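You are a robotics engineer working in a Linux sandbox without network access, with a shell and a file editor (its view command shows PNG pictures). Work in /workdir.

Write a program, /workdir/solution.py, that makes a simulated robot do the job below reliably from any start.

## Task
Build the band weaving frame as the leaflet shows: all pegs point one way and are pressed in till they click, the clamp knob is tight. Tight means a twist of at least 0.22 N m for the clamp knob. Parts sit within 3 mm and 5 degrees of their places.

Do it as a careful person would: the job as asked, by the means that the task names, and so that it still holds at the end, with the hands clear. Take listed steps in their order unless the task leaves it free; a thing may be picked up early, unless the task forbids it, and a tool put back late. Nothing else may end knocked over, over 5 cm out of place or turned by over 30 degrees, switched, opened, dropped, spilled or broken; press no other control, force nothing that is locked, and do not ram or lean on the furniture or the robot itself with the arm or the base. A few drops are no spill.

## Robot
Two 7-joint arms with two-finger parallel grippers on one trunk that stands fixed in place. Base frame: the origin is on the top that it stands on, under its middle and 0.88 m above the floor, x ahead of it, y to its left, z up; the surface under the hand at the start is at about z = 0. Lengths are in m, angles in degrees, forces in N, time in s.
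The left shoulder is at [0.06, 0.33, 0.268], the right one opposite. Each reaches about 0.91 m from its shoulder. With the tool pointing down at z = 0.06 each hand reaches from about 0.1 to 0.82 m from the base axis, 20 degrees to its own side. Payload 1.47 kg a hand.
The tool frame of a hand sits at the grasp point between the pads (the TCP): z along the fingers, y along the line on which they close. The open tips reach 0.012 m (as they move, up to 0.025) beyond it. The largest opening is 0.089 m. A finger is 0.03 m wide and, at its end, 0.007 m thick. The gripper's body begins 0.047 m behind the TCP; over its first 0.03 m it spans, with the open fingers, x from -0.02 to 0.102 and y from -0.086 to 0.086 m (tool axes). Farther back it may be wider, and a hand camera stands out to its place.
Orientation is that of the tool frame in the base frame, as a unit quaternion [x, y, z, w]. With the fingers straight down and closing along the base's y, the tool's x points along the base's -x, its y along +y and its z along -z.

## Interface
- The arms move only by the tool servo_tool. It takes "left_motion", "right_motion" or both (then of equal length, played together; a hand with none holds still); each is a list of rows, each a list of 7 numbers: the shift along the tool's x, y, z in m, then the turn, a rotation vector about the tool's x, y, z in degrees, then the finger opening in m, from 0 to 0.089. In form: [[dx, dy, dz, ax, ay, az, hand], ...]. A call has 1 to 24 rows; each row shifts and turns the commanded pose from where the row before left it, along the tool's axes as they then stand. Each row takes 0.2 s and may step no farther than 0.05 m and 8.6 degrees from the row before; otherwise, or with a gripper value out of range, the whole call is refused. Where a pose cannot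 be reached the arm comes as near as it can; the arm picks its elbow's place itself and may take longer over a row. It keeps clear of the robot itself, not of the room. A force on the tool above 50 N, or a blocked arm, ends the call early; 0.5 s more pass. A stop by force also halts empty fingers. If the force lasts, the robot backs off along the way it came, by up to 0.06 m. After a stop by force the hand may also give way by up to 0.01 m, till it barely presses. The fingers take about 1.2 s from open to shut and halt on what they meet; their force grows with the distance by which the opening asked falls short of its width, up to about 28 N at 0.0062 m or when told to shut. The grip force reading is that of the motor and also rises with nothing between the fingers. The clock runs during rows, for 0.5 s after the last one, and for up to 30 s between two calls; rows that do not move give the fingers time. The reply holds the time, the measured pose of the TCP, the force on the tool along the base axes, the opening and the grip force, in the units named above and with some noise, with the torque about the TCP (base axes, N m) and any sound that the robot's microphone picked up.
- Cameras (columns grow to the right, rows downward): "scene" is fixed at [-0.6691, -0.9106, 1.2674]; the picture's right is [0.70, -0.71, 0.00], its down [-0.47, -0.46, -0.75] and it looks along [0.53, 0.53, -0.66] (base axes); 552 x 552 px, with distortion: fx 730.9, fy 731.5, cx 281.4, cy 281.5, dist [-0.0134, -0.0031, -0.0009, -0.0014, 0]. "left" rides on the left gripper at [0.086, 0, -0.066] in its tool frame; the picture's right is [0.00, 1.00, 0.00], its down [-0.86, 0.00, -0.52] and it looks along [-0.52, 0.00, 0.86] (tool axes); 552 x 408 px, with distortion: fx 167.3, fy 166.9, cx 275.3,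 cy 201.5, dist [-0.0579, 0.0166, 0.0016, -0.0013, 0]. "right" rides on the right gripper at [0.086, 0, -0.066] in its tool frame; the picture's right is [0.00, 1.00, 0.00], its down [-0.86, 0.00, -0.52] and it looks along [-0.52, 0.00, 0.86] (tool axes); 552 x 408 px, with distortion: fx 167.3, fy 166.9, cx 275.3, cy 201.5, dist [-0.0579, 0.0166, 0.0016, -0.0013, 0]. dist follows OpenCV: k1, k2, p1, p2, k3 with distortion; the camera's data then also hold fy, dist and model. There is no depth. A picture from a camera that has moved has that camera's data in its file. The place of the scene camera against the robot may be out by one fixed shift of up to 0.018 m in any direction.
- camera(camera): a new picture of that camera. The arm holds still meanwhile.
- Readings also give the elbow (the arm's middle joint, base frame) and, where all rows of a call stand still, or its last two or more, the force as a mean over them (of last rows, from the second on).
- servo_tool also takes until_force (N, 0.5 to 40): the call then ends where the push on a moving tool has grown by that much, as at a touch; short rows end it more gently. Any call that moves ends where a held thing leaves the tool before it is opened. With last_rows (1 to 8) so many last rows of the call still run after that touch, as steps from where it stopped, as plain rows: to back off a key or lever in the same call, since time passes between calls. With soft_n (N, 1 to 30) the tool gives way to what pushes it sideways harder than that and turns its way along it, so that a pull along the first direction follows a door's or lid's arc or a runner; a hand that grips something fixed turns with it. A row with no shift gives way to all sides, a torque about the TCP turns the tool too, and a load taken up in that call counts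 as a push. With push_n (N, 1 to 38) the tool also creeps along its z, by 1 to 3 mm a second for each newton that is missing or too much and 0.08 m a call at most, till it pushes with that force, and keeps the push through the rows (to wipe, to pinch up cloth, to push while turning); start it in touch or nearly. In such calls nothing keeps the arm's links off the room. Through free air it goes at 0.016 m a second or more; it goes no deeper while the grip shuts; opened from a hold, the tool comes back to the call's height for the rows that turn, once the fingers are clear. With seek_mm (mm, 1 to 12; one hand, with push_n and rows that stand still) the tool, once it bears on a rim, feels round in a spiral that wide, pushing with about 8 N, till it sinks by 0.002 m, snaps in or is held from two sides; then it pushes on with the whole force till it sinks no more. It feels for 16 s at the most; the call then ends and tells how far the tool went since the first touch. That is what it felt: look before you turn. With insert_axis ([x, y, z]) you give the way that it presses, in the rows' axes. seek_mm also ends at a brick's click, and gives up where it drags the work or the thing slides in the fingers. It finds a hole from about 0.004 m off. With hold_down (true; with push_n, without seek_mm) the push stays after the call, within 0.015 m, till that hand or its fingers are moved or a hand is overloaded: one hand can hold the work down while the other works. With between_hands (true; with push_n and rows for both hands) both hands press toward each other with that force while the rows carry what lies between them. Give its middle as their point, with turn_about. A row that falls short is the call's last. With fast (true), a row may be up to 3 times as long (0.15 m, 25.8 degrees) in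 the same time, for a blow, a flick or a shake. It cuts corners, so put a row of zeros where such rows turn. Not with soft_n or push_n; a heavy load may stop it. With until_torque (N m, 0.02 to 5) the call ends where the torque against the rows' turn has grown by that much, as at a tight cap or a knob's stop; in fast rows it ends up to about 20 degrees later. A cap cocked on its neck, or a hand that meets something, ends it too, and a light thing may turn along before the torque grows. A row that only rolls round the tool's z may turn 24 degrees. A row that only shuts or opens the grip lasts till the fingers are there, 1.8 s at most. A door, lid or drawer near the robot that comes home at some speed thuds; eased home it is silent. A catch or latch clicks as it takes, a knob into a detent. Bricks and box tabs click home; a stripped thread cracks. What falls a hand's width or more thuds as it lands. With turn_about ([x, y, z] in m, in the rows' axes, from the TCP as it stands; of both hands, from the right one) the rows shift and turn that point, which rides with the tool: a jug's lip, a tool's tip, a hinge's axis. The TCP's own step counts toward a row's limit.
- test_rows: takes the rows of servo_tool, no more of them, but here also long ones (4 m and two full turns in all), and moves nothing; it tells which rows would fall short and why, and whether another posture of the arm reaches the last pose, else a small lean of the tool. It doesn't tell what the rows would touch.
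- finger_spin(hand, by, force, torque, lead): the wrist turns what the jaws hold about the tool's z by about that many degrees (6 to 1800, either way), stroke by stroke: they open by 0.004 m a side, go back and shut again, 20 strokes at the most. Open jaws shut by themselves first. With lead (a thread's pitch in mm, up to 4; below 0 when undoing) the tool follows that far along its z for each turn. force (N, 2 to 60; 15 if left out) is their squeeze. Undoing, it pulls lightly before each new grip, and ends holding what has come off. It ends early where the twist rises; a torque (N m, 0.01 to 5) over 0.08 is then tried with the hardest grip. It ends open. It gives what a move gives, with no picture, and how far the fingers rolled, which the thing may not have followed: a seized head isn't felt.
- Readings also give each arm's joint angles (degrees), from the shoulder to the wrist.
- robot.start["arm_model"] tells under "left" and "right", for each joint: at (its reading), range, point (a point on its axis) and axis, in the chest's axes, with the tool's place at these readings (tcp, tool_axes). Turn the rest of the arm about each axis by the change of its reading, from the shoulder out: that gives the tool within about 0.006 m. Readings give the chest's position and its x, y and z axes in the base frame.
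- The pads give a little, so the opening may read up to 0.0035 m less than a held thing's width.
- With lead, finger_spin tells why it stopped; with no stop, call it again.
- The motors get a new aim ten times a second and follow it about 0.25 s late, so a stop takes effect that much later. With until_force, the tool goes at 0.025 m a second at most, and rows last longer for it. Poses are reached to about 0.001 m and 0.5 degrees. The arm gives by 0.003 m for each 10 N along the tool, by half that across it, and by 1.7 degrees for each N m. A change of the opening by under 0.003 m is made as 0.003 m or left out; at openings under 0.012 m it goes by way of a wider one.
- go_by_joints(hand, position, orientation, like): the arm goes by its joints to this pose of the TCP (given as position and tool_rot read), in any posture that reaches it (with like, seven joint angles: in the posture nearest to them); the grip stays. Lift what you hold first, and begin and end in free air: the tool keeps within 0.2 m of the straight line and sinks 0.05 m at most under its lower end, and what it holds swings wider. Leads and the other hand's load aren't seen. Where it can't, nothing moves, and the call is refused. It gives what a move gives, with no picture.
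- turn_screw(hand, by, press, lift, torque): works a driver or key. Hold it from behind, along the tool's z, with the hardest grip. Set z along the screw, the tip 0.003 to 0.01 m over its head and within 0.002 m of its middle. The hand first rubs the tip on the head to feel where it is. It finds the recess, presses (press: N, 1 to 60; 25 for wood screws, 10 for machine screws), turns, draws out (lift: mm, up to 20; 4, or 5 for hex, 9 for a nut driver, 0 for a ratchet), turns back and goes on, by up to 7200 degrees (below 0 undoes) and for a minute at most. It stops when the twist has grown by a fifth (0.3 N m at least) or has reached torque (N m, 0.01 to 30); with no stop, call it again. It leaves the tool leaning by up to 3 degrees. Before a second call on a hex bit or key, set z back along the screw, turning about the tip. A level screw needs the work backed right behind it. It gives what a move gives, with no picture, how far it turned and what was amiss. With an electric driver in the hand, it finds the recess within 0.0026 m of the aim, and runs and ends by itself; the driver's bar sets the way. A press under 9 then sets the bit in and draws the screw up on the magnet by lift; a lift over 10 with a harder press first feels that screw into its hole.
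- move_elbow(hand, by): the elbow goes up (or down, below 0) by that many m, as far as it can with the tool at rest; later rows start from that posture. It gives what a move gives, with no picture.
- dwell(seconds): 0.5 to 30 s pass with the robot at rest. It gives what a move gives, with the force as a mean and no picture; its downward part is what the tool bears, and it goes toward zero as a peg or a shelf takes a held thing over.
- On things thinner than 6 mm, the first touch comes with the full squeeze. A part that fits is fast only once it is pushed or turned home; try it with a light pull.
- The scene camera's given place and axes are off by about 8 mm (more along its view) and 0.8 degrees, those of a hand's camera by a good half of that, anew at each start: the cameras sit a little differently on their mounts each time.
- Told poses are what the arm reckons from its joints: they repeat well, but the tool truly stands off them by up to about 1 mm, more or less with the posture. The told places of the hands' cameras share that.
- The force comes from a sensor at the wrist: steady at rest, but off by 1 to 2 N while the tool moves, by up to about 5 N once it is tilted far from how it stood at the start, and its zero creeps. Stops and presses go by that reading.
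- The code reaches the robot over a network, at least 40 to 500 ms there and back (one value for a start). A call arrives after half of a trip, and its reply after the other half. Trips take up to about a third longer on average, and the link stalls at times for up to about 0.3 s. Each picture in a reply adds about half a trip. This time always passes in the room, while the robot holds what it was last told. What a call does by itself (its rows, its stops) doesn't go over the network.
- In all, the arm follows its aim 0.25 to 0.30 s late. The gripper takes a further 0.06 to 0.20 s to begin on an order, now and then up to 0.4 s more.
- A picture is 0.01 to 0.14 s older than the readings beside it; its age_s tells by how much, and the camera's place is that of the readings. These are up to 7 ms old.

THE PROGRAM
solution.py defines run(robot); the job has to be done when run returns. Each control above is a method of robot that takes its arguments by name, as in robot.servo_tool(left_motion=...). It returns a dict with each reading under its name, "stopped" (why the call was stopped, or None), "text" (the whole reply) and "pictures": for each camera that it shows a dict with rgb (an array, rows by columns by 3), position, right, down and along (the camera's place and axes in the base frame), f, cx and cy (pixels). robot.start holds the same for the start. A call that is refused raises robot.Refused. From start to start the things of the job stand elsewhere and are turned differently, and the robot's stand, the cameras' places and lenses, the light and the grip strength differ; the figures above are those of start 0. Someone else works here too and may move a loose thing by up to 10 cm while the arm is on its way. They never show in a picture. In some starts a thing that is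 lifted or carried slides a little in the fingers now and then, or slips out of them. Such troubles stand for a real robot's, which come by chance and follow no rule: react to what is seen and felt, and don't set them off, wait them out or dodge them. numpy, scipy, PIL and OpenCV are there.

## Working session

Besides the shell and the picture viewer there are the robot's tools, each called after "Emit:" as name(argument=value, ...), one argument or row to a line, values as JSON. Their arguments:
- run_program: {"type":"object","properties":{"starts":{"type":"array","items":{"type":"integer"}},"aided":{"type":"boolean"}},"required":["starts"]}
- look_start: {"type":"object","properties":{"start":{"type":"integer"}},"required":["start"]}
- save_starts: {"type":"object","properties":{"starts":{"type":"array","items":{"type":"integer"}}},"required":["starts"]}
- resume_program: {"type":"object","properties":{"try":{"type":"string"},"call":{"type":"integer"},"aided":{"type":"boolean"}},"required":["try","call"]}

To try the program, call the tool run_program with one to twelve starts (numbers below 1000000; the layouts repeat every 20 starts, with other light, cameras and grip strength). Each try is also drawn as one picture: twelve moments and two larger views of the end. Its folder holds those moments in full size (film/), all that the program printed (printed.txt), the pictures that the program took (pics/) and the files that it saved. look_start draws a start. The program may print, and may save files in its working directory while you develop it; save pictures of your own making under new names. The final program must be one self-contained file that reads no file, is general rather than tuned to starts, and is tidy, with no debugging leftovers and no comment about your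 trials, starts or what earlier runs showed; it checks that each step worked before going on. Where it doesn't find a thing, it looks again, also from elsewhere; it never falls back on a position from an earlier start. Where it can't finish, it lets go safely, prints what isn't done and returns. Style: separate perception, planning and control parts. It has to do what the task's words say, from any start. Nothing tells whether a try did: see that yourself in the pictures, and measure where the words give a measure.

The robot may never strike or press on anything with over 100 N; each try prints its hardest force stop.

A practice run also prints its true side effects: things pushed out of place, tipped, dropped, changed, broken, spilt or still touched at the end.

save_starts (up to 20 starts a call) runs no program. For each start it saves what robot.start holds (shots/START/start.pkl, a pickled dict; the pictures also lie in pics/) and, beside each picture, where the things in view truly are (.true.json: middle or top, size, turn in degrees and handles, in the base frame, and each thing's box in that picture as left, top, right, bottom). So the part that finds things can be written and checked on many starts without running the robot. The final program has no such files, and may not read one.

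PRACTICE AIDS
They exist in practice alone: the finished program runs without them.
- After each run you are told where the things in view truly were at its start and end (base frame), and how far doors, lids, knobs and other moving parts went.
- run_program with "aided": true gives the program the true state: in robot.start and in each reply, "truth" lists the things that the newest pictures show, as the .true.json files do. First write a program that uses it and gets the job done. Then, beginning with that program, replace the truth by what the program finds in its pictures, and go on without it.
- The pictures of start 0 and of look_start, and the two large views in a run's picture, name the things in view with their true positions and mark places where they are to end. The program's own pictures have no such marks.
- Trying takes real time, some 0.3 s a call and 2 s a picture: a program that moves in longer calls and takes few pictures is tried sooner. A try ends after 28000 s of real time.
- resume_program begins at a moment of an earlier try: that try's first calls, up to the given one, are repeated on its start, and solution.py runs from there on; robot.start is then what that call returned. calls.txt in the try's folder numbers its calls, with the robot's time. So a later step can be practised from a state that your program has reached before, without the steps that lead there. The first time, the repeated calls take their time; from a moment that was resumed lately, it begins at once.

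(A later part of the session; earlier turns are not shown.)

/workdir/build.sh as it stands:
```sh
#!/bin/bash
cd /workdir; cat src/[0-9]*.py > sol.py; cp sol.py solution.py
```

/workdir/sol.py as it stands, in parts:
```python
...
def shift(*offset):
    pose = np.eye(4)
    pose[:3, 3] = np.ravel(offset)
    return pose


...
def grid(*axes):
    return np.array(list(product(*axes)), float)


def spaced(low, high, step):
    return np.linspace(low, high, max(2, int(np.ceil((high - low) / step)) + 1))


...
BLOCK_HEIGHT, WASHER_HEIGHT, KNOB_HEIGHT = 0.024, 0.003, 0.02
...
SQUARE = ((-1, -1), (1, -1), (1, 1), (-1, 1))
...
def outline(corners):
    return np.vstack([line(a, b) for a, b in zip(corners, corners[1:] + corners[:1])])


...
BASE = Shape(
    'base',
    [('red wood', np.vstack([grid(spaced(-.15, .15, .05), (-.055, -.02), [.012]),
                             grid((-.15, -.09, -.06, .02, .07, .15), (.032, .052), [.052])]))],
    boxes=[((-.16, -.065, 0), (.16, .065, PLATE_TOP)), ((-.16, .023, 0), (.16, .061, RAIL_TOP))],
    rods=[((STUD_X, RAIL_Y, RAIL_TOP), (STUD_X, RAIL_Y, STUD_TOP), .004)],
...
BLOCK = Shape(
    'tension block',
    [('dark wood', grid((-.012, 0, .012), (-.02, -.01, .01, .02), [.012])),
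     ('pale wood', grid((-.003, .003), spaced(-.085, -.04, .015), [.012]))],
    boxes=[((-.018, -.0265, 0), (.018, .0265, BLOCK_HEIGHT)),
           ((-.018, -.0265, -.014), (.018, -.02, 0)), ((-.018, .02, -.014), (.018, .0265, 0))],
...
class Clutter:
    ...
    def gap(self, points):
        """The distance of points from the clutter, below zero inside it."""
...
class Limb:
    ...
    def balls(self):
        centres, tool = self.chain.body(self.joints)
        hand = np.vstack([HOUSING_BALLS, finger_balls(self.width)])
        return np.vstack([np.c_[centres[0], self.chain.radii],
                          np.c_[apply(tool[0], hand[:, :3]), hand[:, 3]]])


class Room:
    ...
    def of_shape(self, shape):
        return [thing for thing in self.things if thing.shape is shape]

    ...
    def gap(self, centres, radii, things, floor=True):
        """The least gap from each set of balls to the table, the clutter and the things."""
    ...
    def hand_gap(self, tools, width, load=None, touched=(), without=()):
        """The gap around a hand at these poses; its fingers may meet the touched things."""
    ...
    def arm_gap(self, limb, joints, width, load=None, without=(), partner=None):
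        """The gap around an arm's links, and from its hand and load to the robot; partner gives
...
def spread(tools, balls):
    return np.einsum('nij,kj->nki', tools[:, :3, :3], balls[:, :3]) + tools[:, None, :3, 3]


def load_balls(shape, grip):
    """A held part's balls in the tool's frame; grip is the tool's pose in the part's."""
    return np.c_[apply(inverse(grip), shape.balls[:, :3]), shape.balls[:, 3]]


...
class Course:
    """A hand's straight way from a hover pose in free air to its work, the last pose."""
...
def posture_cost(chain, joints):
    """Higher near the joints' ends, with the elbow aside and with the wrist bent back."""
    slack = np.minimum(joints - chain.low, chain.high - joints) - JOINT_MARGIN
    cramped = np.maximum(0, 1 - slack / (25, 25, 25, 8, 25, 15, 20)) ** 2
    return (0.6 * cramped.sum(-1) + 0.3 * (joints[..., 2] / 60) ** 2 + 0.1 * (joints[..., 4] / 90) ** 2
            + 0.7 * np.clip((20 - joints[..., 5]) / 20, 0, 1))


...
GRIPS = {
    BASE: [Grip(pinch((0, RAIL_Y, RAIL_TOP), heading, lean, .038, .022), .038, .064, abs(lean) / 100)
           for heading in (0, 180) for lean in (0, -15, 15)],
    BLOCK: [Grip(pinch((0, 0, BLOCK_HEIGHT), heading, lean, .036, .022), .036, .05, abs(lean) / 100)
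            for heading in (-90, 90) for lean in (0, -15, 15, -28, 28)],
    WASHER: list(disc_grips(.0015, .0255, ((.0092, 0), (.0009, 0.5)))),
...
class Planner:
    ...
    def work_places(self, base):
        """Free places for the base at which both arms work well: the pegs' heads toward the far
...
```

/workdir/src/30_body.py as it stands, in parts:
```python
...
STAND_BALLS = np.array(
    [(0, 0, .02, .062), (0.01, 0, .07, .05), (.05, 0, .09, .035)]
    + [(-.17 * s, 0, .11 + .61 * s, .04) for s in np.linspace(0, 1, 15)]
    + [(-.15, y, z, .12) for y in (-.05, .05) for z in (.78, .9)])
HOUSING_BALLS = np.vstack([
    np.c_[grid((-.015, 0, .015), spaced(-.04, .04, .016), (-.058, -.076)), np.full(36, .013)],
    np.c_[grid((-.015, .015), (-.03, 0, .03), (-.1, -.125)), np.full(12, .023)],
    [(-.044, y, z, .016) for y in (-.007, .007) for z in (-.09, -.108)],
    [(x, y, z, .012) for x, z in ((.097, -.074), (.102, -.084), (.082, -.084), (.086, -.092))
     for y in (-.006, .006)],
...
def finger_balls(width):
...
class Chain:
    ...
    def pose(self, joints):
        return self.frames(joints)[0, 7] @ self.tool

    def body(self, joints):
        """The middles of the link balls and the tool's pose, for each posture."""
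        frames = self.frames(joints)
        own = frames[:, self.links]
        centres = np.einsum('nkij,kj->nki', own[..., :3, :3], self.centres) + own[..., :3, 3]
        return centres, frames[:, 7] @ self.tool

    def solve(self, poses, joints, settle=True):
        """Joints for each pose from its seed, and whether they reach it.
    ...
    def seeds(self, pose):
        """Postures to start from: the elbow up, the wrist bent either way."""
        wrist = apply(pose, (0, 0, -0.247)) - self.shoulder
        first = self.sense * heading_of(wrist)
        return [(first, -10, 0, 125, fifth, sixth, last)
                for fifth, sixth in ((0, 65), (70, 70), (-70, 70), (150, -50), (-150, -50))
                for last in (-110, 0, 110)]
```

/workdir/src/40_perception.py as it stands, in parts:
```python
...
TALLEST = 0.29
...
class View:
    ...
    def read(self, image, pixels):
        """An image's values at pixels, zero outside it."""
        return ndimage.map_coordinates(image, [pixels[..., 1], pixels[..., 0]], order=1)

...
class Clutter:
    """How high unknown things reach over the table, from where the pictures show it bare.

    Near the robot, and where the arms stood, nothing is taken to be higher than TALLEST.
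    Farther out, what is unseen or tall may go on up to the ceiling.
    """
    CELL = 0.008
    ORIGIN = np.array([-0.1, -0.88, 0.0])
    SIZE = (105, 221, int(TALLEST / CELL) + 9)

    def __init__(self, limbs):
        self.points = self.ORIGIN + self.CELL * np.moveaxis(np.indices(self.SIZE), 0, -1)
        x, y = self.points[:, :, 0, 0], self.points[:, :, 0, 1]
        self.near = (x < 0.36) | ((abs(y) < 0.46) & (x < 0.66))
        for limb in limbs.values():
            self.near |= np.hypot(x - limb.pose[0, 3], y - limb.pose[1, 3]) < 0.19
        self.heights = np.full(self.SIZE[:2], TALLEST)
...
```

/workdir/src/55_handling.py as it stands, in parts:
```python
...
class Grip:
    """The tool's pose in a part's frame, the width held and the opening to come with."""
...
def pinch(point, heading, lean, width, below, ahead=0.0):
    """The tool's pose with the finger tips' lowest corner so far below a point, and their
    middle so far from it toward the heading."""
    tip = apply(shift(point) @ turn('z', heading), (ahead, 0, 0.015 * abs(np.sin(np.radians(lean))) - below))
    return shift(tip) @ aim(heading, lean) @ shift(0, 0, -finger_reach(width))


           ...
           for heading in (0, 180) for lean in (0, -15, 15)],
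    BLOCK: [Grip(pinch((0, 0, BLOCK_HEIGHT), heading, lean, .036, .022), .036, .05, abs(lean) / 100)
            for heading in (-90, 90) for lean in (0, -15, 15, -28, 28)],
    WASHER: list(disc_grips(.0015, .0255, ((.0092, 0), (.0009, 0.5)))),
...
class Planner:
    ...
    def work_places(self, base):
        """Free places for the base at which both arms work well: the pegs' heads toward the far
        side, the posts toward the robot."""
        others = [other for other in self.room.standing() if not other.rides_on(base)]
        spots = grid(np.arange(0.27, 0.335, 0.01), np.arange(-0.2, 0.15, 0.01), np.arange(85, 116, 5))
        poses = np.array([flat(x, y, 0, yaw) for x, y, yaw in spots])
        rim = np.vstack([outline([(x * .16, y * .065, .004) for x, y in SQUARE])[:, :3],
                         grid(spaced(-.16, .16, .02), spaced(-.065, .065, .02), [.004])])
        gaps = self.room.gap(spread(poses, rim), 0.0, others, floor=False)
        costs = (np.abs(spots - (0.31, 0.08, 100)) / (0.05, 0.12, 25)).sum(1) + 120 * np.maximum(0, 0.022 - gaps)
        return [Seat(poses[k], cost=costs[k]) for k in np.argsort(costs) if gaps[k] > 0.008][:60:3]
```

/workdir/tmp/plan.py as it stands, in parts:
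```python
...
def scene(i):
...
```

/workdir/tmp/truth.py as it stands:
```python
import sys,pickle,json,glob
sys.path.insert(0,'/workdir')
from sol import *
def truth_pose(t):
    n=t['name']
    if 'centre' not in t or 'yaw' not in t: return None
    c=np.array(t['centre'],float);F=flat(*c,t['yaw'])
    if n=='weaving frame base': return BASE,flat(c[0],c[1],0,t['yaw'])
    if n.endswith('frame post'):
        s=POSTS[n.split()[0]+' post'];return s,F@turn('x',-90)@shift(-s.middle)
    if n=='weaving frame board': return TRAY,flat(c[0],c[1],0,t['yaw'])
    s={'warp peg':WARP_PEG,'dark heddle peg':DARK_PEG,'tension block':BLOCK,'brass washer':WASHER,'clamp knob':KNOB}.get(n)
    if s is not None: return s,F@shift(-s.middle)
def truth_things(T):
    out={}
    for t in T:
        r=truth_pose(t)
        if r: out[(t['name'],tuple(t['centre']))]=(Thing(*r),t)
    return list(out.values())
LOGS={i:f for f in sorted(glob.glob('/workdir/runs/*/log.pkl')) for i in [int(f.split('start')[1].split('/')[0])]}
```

```bash
cd /workdir/tmp; cat > dbg.py <<'EOF'
from plan import *
def why(room,limb,course,touched=(),without=(),partner=None):
    poses=np.array(course.poses);ch=limb.chain
    span=np.linalg.norm(poses[:,:3,3]-0.247*poses[:,:3,2]-ch.shoulder,axis=1)
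    hg=room.hand_gap(poses,course.width,course.load,touched,without)
    hov=np.array([shift(0,0,r)@poses[0] for r in np.arange(0,.17,.02)])
    q,ok=ch.solve(np.array([poses[-1]]*15),ch.seeds(poses[-1]))
    ag=room.arm_gap(limb,q,course.width,course.load,without,partner)
    k=np.argsort(posture_cost(ch,q)+10*~ok)[0]
    print(limb.hand,'span',span.round(2)[[0,-1]],'hand',(hg*1e3).round(),'hov',(room.hand_gap(hov,course.width,course.load,(),without)*1e3).round()[:4],'ok',ok.sum(),q[k].round(),(ag[k]*1e3).round())
if __name__=='__main__':
  for i in (1,17):
    room,P,limbs=scene(i);base=room.of_shape(BASE)[0];W=P.work_places(base)[0]
    for l in limbs.values():
        for g in GRIPS[BASE][::3]:
            tool=W.pose@g.pose
            why(room,l,Course([shift(0,0,.033)@tool,tool],g.opening,0,load_balls(BASE,g.pose)-(0,0,0,.002)),[None],[base])
  room,P,limbs=scene(0);b=room.of_shape(BLOCK)[0];print(b.pose)
  for l in limbs.values():
    for g in GRIPS[BLOCK][::5]:
        tool=b.pose@g.pose;why(room,l,Course([shift(0,0,.08)@tool,tool],g.opening),[b])
EOF
python3 dbg.py
```

```text
left span [0.42 0.42] hand [31.  2.] hov [31. 40. 40. 40.] ok 15 [ 60.   6.   0. 140.  -0.  33. 160.] 6.0
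left span [0.42 0.42] hand [31.  2.] hov [31. 40. 40. 40.] ok 11 [ 60.   6.   0. 140.   0.  33. -20.] 6.0
right span [0.38 0.37] hand [31.  2.] hov [31. 40. 40. 40.] ok 13 [ 55.  -1.   0. 150.  -0.  31. -45.] 2.0
right span [0.38 0.37] hand [31.  2.] hov [31. 40. 40. 40.] ok 12 [ 55.  -1.   0. 150.  -0.  31. 135.] 2.0
left span [0.46 0.46] hand [ 2. -3.] hov [ 2. 22. 40. 40.] ok 15 [ 61.  13.   0. 131.  -0.  36. 166.] 6.0
left span [0.46 0.46] hand [ 2. -2.] hov [ 2. 22. 40. 40.] ok 12 [ 61.  13.  -0. 131.  -0.  36. -14.] 6.0
right span [0.35 0.34] hand [ 2. -3.] hov [ 2. 22. 40. 40.] ok 13 [ 50.  -6.   0. 155.   0.  31. -55.] 2.0
right span [0.35 0.34] hand [ 2. -2.] hov [ 2. 22. 40. 40.] ok 11 [ 50.  -6.   0. 155.   0.  31. 125.] 2.0
[[ 0.276  0.961  0.     0.349]
 [-0.961  0.276  0.     0.119]
 [ 0.     0.     1.     0.022]
 [ 0.     0.     0.     1.   ]]
left span [0.37 0.36] hand [40. -0.] hov [40. 40. 40. 40.] ok 12 [  36.    0.   -0.  152.   -0.   28. -128.] 2.0
left span [0.37 0.36] hand [40. -0.] hov [40. 40. 40. 40.] ok 14 [ 36.   0.   0. 152.  -0.  28.  52.] 2.0
right span [0.54 0.53] hand [40. -0.] hov [40. 40. 40. 40.] ok 12 [  57.   27.   -0.  113.    0.   40. -139.] 23.0
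right span [0.54 0.53] hand [40. -0.] hov [40. 40. 40. 40.] ok 13 [ 57.  26.   0. 113.  -0.  40.  41.] 22.0
```

```bash
cd /workdir/tmp; cat > dbg2.py <<'EOF'
from plan import *
room,P,limbs=scene(1);limb=limbs['right']
for q in ([55,-1,0,150,0,31,-45],[55,-1,0,160,0,21,-45],[55,-15,0,174,0,11,-45],[30,-20,0,170,0,40,-45],[55,20,0,120,0,40,-45]):
    joints=np.array([q],float);centres,tools=limb.chain.body(joints);links,radii=limb.chain.links,limb.chain.radii
    g=room.clutter.gap(centres[0])-radii-0.004
    print(q,'clutter',[(int(l),round(x*1e3)) for l,x in zip(links,g) if l>2 and x<0.03])
    hand=np.vstack([HOUSING_BALLS[::3], HOUSING_BALLS[48:], finger_balls(.05)[::2]]);hc=spread(tools,hand)
    fixed=np.vstack([STAND_BALLS,limbs['left'].balls()])
    moving = np.concatenate([centres[:, links > 1], hc], 1)
    pairs = [(moving, np.r_[radii[links > 1], hand[:, 3]], fixed[None, :, :3], fixed[:, 3] + 0.004),
                 (centres[:, links > 4], radii[links > 4] - 0.012, centres[:, links < 3], radii[links < 3]),
                 (hc, hand[:, 3], centres[:, links < 6], radii[links < 6])]
    for a,ar,b,br in pairs:
        d=np.linalg.norm(a[0][:,None]-b[0],axis=2)-ar[:,None]-br;i,j=np.unravel_index(d.argmin(),d.shape);print('   ',round(d.min()*1e3),i,j,a[0][i],b[0][j])
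EOF
python3 dbg2.py
```

```text
[55, -1, 0, 150, 0, 31, -45] clutter [(3, 6), (3, 6), (3, 2), (4, 10)]
    114 78 2 [ 0.205 -0.041  0.109] [0.05 0.   0.09]
    130 0 11 [ 0.182 -0.155  0.436] [ 0.058 -0.332  0.428]
    71 21 22 [ 0.224 -0.038  0.226] [ 0.277 -0.124  0.303]
[55, -1, 0, 160, 0, 21, -45] clutter [(3, 6), (3, 6), (3, 2), (4, 10)]
    104 78 2 [ 0.178 -0.08   0.071] [0.05 0.   0.09]
    106 0 10 [ 0.168 -0.175  0.409] [ 0.043 -0.32   0.378]
    71 21 22 [ 0.196 -0.077  0.188] [ 0.249 -0.164  0.265]
[55, -15, 0, 174, 0, 11, -45] clutter [(3, 6), (3, 6), (3, 2), (4, 7), (4, 10), (4, 10), (4, 26)]
    98 48 2 [ 0.194 -0.011  0.127] [0.05 0.   0.09]
    63 0 10 [ 0.127 -0.235  0.412] [ 0.027 -0.342  0.374]
    72 21 22 [ 0.163 -0.125  0.2  ] [ 0.208 -0.224  0.267]
[30, -20, 0, 170, 0, 40, -45] clutter [(3, 6), (3, 6), (3, 2), (4, 10), (4, 8), (4, 6), (4, 19)]
    170 0 6 [ 0.02  -0.261  0.268] [-0.036  0.     0.241]
    76 0 10 [ 0.158 -0.274  0.433] [ 0.017 -0.332  0.371]
    71 21 22 [ 0.23  -0.193  0.215] [ 0.255 -0.287  0.299]
[55, 20, 0, 120, 0, 40, -45] clutter [(3, 10)]
    181 2 8 [ 0.018 -0.259  0.362] [-0.061  0.     0.328]
    192 0 11 [ 0.251 -0.057  0.427] [ 0.091 -0.285  0.418]
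    71 21 22 [0.303 0.076 0.231] [ 0.357 -0.01   0.308]
```

```bash
cd /workdir; python3 - <<'EOF'
p='src/40_perception.py';s=open(p).read()
s=s.replace("SIZE = (105, 221, int(TALLEST / CELL) + 9)","SIZE = (105, 221, int((TALLEST + 0.115) / CELL))")
open(p,'w').write(s)
p='src/55_handling.py';s=open(p).read()
s=s.replace('''        rim = np.vstack([outline([(x * .16, y * .065, .004) for x, y in SQUARE])[:, :3],
                         grid(spaced(-.16, .16, .02), spaced(-.065, .065, .02), [.004])])
        gaps = self.room.gap(spread(poses, rim), 0.0, others, floor=False)
''','''        sole = np.vstack([grid(spaced(-.16, .16, .006), (-.065, .065), [.004]),
                          grid((-.16, .16), spaced(-.065, .065, .006), [.004]),
                          grid(spaced(-.14, .14, .02), spaced(-.05, .05, .02), [.004])])
        gaps = self.room.gap(spread(poses, sole), 0.0, others, floor=False)
''')
s=s.replace('''    BLOCK: [Grip(pinch((0, 0, BLOCK_HEIGHT), heading, lean, .036, .022), .036, .05, abs(lean) / 100)
            for heading in (-90, 90) for lean in (0, -15, 15, -28, 28)],''','''    BLOCK: [Grip(pinch((0, 0, BLOCK_HEIGHT), heading, lean, .036, below), .036, .05, abs(lean) / 100 + cost)
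            for below, cost in ((.02, 0), (.013, 0.4)) for heading in (-90, 90) for lean in (0, -15, 15, -28, 28)],''')
open(p,'w').write(s)
EOF
./build.sh; cd tmp; (python3 plan.py 0 7 > p0.txt 2>&1 &) ; python3 plan.py 1 17 > p1.txt 2>&1; sleep 10; cat p0.txt p1.txt | cut -c1-175
```

```text
== 0
base [ 0.266 -0.122] 118 -> [(array([ 0.31, -0.13]), 95), (array([ 0.3 , -0.13]), 95)] [array([0.208, 0.608, 0.391]), array([ 0.208, -0.608,  0.391])]
  base g3 pick l c0.00 z[-0. -0. -1.] q[ 71  20   0 121   0  39   8] -> seat l c1.95 z[-0. -0. -1.] q[ 66  21   0 119   0  40 -19] 0.6s
  short post g0 pick r c1.20 z[-0.71 -0.05 -0.71] q[ 33  23 -31 133   8  73 169] -> seat r c0.00 z[-0.7  -0.06 -0.71] q[ 25   4   0 123  14  96  16] 0.9s
  tall post g6 pick r c0.10 z[-0.48  0.08 -0.87] q[-19   4   1 150  -6  55  -5] -> seat r c0.05 z[-0.87 -0.08 -0.48] q[  36   27    0  100   28  108 -154] 1.0s
  warp peg g1 pick r c0.10 z[-0.  0. -1.] q[  65   33    0  106    0   42 -115] -> seat r c0.00 z[ 0. -0. -1.] q[ 30  -9   1 151   0  39  26] 6.0s
      back 11 l c0.66 z[ 0.45 -0.21 -0.87] q[ 74  11   0 132 -55  27 -83]
  dark peg g19 pick l c1.32 z[-0.    0.41 -0.91] q[ 36 -24   4 176 -23  47  59] -> seat l c0.00 z[-0.  0. -1.] q[  62   18    0  106    0   56 -113] 5.9s
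      back 1 r c2.80 z[-0.08  0.96 -0.26] q[ -75   60   43  161 -141  -28 -169]
  warp peg g1 pick r c0.10 z[-0.  0. -1.] q[  67   40    0   94    0   47 -113] -> seat r c0.00 z[ 0. -0. -1.] q[ 31 -21   0 142   0  58  26] 10.4s
      back 29 l c0.39 z[ 0.5   0.04 -0.87] q[ 81   9   0 114 -35  60 -74]
  warp peg g2 pick r c0.20 z[ 0.14  0.   -0.99] q[  71   46    0   84  -10   49 -102] -> seat r c0.00 z[-0.14 -0.01 -0.99] q[ 45   8   0 129   7  49  35] 4.8s
      back 23 l c0.64 z[ 0.41  0.29 -0.87] q[ 78   7   0 133 -33  57 -44]
  warp peg g0 pick r c0.16 z[-0.14  0.   -0.99] q[  68   63    0   51    8   70 -115] -> seat r c0.00 z[ 0.14  0.01 -0.99] q[ 49  -5   1 139  -9  41  51] 4.5s
      back 36 l c0.52 z[ 0.58  0.41 -0.71] q[  86    8    0  127  -39   75 -128]
  warp peg g0 pick r c0.48 z[-0.14  0.21 -0.97] q[  75   29    1  114   22   29 -124] -> seat r c0.00 z[ 0.14  0.01 -0.99] q[ 50  -9   0 135  -8  49  50] 5.0s
      back 41 l c0.39 z[ 0.5   0.04 -0.87] q[ 79 -15   0 143 -37  55 -73]
  warp peg g21 pick r c0.82 z[-0.34  0.2  -0.92] q[68 49  2 78 27 53 50] -> seat r c0.01 z[ 0.34  0.03 -0.94] q[  61  -24    0  142  -21   53 -113] 6.8s
      back 1 l c0.77 z[ 0.79  0.55 -0.26] q[ 83  22  14 112 -52 109 -33]
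  tension block g0 pick l c0.00 z[-0.  0. -1.] q[  36    0    0  152    0   28 -128] -> seat l c0.00 z[ 0. -0. -1.] q[70 39  0 85  0 56 74] 1.1s
  washer g0 pick r c0.00 z[ 0.  0. -1.] q[  73   26    0  116    0   37 -107] -> seat r c0.10 z[ 0.  0. -1.] q[  18  -42    0  172    0   50 -107] 3.3s
  clamp knob g0 pick l c0.00 z[ 0.  0. -1.] q[  57  -12    0  168    0   23 -123] -> seat l c0.00 z[-0. -0. -1.] q[70 36  0 84  0 60 15] 3.1s
  strokes 240 l c0.55 z[ 0. -0. -1.] q[  69   36    1   84   -1   60 -150] [ 99.  44. -42.  82.  31.  65.  72.] 0.6
== 7
base [ 0.236 -0.036] 162 -> [(array([ 0.31, -0.03]), 100), (array([ 0.31, -0.02]), 95)] [array([0.207, 0.608, 0.391]), array([ 0.208, -0.608,  0.391])]
  base g0 pick r c0.00 z[ 0.  0. -1.] q[  57  -13    0  162    0   31 -105] -> seat r c0.92 z[ 0.  0. -1.] q[ 54  -3   0 151   0  31 -46] 0.6s
  short post g0 pick r c0.99 z[-0.68  0.19 -0.71] q[   1   17    5  138   15   69 -169] -> seat r c0.00 z[-0.7  -0.12 -0.71] q[ 37  14   0 110  19  97  22] 1.1s
  tall post g5 pick r c0.10 z[-0.34  0.01 -0.94] q[ -2  -4   1 158   0  45   0] -> seat r c0.18 z[-0.93 -0.16 -0.34] q[  44   47    0   73   37  120 -146] 0.9s
  warp peg g0 pick r c0.11 z[-0.14  0.   -0.99] q[  68   67    0   44    8   72 -115] -> seat r c0.00 z[ 0.14  0.02 -0.99] q[ 44  -2   1 144  -9  31  43] 5.5s
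      back 8 l c0.61 z[ 0.49  0.09 -0.87] q[ 76  16   1 136 -53  39  42]
  dark peg g19 pick l c1.48 z[ 0.   -0.41 -0.91] q[-38 -26   0 177  26  47 -59] -> seat l c0.00 z[-0.  0. -1.] q[  56    3    0  126    0   51 -114] 4.5s
      back 2 r c1.15 z[ 0.56 -0.66 -0.5 ] q[  85   13    0  127  -38   90 -117]
  warp peg g3 pick r c0.20 z[-0.  0. -1.] q[  66   53    0   69    0   58 -114] -> seat r c0.00 z[ 0. -0. -1.] q[ 46 -15   2 137   0  57  37] 9.4s
      back 27 l c0.28 z[ 0.7   0.12 -0.71] q[ 86  -1   0 132 -50  66 -56]
  warp peg g2 pick r c0.54 z[ 0.14  0.21 -0.97] q[ 67  59   9  64 -16  45 -98] -> seat r c0.00 z[-0.14 -0.02 -0.99] q[ 54  21   0 112   7  54  40] 4.2s
      back 22 l c1.00 z[ 0.66 -0.24 -0.71] q[  75  -27    0  174  -87   35 -139]
  warp peg g0 pick l c0.93 z[-0.14  0.21 -0.97] q[  -8  -13   -6  167  -27   34 -169] -> seat l c0.00 z[ 0.14  0.02 -0.99] q[ 41 -16   3 150  -8  42  60] 4.2s
      back 22 r c0.65 z[ 0.49  0.09 -0.87] q[ 78  -5   0 143 -46  41 -76]
  warp peg g11 pick l c1.48 z[ 0.21 -0.   -0.98] q[ -55  -11   -3  169 -149  -19   93] -> seat l c0.00 z[-0.2  -0.04 -0.98] q[  40  -16    0  139   10   65 -135] 4.9s
      back 22 r c0.72 z[ 0.47 -0.17 -0.87] q[  83    8    0  129  -36   56 -144]
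  warp peg g21 pick l c0.53 z[-0.34 -0.   -0.94] q[ -1 -21   1 171   1  50   0] -> seat l c0.21 z[ 0.37 -0.13 -0.92] q[  54  -44    0  158  -17   48 -105] 19.7s
      back 2 r c1.19 z[ 0.38  0.32 -0.87] q[ 70 -17   0 154 -43  22 -22]
  tension block g5 pick l c0.00 z[ 0. -0. -1.] q[ 21  -8   1 160   0  28  22] -> seat l c0.00 z[-0.  0. -1.] q[  65   23    0  110    0   46 -105] 1.1s
  washer g2 pick l c0.17 z[-0.37  0.21 -0.91] q[ 24 -15   1 168  -3  52  -3] -> seat l c0.00 z[-0.07  0.42 -0.91] q[ 67  42   0  73  -5  89 -11] 2.8s
  clamp knob g1 pick l c0.12 z[-0.22  0.13 -0.97] q[ 38 -17   1 170   4  42   6] -> seat l c0.00 z[-0.04  0.25 -0.97] q[ 66  32   0  89  -4  74 -12] 3.0s
  strokes 240 l c0.13 z[ 0. -0. -1.] q[  65   20    0  109    0   51 -150] [ 98.  25. -37. 108.  18.  53.  77.] 0.6
== 1
base [ 0.28  -0.025] 82 -> [(array([ 0.31, -0.02]), 100), (array([ 0.3 , -0.02]), 95)] [array([0.207, 0.608, 0.391]), array([ 0.208, -0.608,  0.391])]
  base g3 pick l c0.00 z[-0.  0. -1.] q[ 63   3   0 145   0  32 -35] -> seat l c0.98 z[-0. -0. -1.] q[ 59   6   0 140   0  33 -20] 0.5s
  short post g3 pick l c0.41 z[-0.42 -0.05 -0.91] q[  64   44    0   88   27   60 -125] -> seat l c0.40 z[-0.89 -0.16 -0.42] q[ 36  33  -1  98  42 102  33] 1.0s
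  tall post g6 pick r c0.10 z[-0.48 -0.08 -0.87] q[  4   7   1 146  -3  56  -2] -> seat r c0.02 z[-0.86 -0.15 -0.48] q[  46   42    0   77   34  113 -146] 1.0s
  warp peg g5 pick r c0.26 z[ 0.21  0.   -0.98] q[  70   50    0   77  -14   50 -102] -> seat r c0.00 z[-0.2  -0.04 -0.98] q[ 44   4   0 133   8  53  29] 5.2s
      back 22 l c0.54 z[ 0.49  0.09 -0.87] q[ 76   4   0 138 -45  45 -59]
  dark peg g19 pick l c1.85 z[ 0.01 -0.41 -0.91] q[-60 -29  24 177  38  54 -69] -> seat l c0.00 z[-0.  0. -1.] q[  55    1    0  128    0   51 -115] 4.3s
      back 3 r c0.84 z[ 0.62 -0.74 -0.26] q[  88   26    0  118  -41  102 -113]
  warp peg g3 pick r c0.20 z[-0.  0. -1.] q[  68   69    0   41    0   70 -113] -> seat r c0.00 z[ 0. -0. -1.] q[ 47 -13   1 136   0  57  38] 8.8s
      back 29 l c0.31 z[ 0.7   0.12 -0.71] q[ 86  -3   0 134 -50  66 -56]
  warp peg g2 pick r c0.76 z[ 0.14  0.21 -0.97] q[ 68  59   9  64 -16  45 -98] -> seat r c0.00 z[-0.14 -0.02 -0.99] q[ 55  22   0 110   7  54  40] 4.4s
      back 20 l c1.09 z[ 0.24  0.66 -0.71] q[  76   11    0  131  -24   78 -110]
  warp peg g2 pick l c1.49 z[ 0.14  0.21 -0.97] q[ -1  -2   2 160 139 -19  40] -> seat l c0.00 z[-0.14 -0.02 -0.99] q[ 35  -9   1 141   7  54  41] 4.1s
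      back 26 r c0.53 z[ 0.49  0.09 -0.87] q[ 79  -3   0 141 -45  41 -76]
  warp peg g5 pick l c1.57 z[ 0.21  0.   -0.98] q[ 11 -22 -42 169 152 -19  -3] -> seat l c0.00 z[-0.2  -0.04 -0.98] q[ 38 -17   0 140  10  66  44] 4.8s
      back 32 r c0.39 z[ 0.49  0.09 -0.87] q[ 80  -9   0 138 -40  47 -83]
  warp peg g21 pick l c0.65 z[-0.34 -0.01 -0.94] q[ -2 -24   1 173   1  51  -1] -> seat l c0.20 z[ 0.37 -0.13 -0.92] q[  50  -47    3  159  -13   49 -109] 19.0s
      back 2 r c1.19 z[ 0.38  0.32 -0.87] q[ 71 -15   0 152 -44  22 -21]
  tension block g5 pick l c0.00 z[ 0. -0. -1.] q[ 20 -10   1 162   1  28  22] -> seat l c0.00 z[-0.  0. -1.] q[  64   22    0  113    0   46 -106] 1.3s
  washer g2 pick l c0.17 z[-0.37  0.2  -0.91] q[ 24 -17   1 170  -2  52  -3] -> seat l c0.00 z[-0.27  0.32 -0.91] q[62 40  0 77  5 88 11] 3.0s
  clamp knob g2 pick l c0.17 z[-0.42 -0.01 -0.91] q[ 28 -12   1 166  17  49  17] -> seat l c0.00 z[-0.27  0.32 -0.91] q[62 40  0 76  5 89 11] 3.1s
  strokes 240 l c0.12 z[ 0. -0. -1.] q[  64   19    0  111    0   50 -151] [ 96.  23. -35. 111.  16.  52.  78.] 0.7
== 17
base [ 0.244 -0.068] 0 -> [(array([ 0.32, -0.06]), 105), (array([ 0.31, -0.06]), 110)] [array([0.208, 0.608, 0.391]), array([ 0.208, -0.608,  0.391])]
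  TROUBLE no hand can bring the base to its place 0.0
  short post g8 pick r c0.82 z[-0.42 -0.06 -0.91] q[  31  -11    0  167   13   48 -168] -> [ 0.135 -0.092] r c2.07 z[-0.21  0.37 -0.91] q[   4    9    0  162 -131  -30   16] 2
  short post g0 pick r c0.34 z[-0.35  0.61 -0.71] q[  11   -5  -16  169   44   54 -163] -> seat r c0.00 z[-0.68 -0.18 -0.71] q[ 35  14   0 110  14  99  17] 1.1s
  tall post g5 pick r c0.10 z[-0.34 -0.05 -0.94] q[  3  -2   1 156  -2  46  -3] -> seat r c0.08 z[-0.91 -0.24 -0.34] q[  43   45    0   77   31  122 -152] 1.1s
  warp peg g0 pick r c0.12 z[-0.14  0.   -0.99] q[  68   66    0   45    8   72 -115] -> seat r c0.00 z[ 0.13  0.04 -0.99] q[ 40  -4   1 147  -7  30  32] 5.7s
      back 17 l c0.52 z[ 0.68  0.18 -0.71] q[ 82  18   2 123 -54  61  45]
  dark peg g19 pick l c1.49 z[ 0.   -0.41 -0.91] q[-38 -26   0 177  26  47 -59] -> seat l c0.00 z[-0.  0. -1.] q[  57    8    0  119    0   52 -108] 5.1s
      back 1 r c2.13 z[-0.25  0.93 -0.26] q[  7  38  -2 160 -95 -74 162]
  warp peg g10 pick l c0.20 z[ 0. -0. -1.] q[ -9 -10   0 167   0  23  -9] -> seat l c0.00 z[-0.  0. -1.] q[  56    5    0  115    0   59 -109] 9.0s
      back 6 r c1.17 z[ 0.48 -0.13 -0.87] q[  71  -26   -2  162  -42   49 -155]
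  warp peg g2 pick r c0.21 z[ 0.14  0.   -0.99] q[  72   47    0   81  -10   50 -102] -> seat r c0.00 z[-0.13 -0.04 -0.99] q[ 53  17   0 117   6  53  34] 4.4s
      back 11 l c0.70 z[ 0.35  0.35 -0.87] q[ 76   1   0 141 -30  59 -38]
  warp peg g0 pick l c0.30 z[-0.14 -0.21 -0.97] q[-27  -8   1 161  11  40 144] -> seat l c0.00 z[ 0.13  0.04 -0.99] q[ 47 -12   1 146 -10  43  69] 4.3s
      back 35 r c0.69 z[ 0.61  0.61 -0.5 ] q[  73  -18    2  166 -131   34  -27]
  warp peg g11 pick l c1.48 z[ 0.21 -0.   -0.98] q[ -55  -11   -3  169 -149  -19   94] -> seat l c0.00 z[-0.2  -0.05 -0.98] q[  43  -12    0  136   11   63 -128] 4.8s
      back 34 r c0.58 z[ 0.61  0.61 -0.5 ] q[  73  -28   -1  166 -121   28  -42]
  warp peg g12 pick r c0.63 z[-0.21 -0.   -0.98] q[73 59  0 59 13 67 67] -> seat r c0.00 z[ 0.2   0.05 -0.98] q[  62  -10    0  129  -11   53 -127] 14.1s
      back 1 l c1.00 z[ 0.25  0.93 -0.26] q[  82   31    0   94  -28  125 -113]
  tension block g5 pick l c0.38 z[ 0.  0. -1.] q[ 36  -9   2 164   1  25 165] -> seat l c0.00 z[-0.  0. -1.] q[  64   30    0  100    0   50 -101] 1.0s
  washer g2 pick l c0.17 z[-0.37  0.21 -0.91] q[ 24 -15   1 168  -3  52  -3] -> seat l c0.00 z[-0.11  0.41 -0.91] q[66 54  0 53 -4 98 -9] 2.8s
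  clamp knob g1 pick l c0.10 z[-0.22  0.13 -0.97] q[ 38 -17   1 170   4  42   6] -> seat l c0.00 z[-0.07  0.25 -0.97] q[65 40  0 75 -2 79 -9] 2.9s
  strokes 240 l c0.16 z[ 0. -0. -1.] q[  64   27    0   99    0   54 -131] [ 98.  34. -41.  98.  26.  58.  93.] 0.6
```

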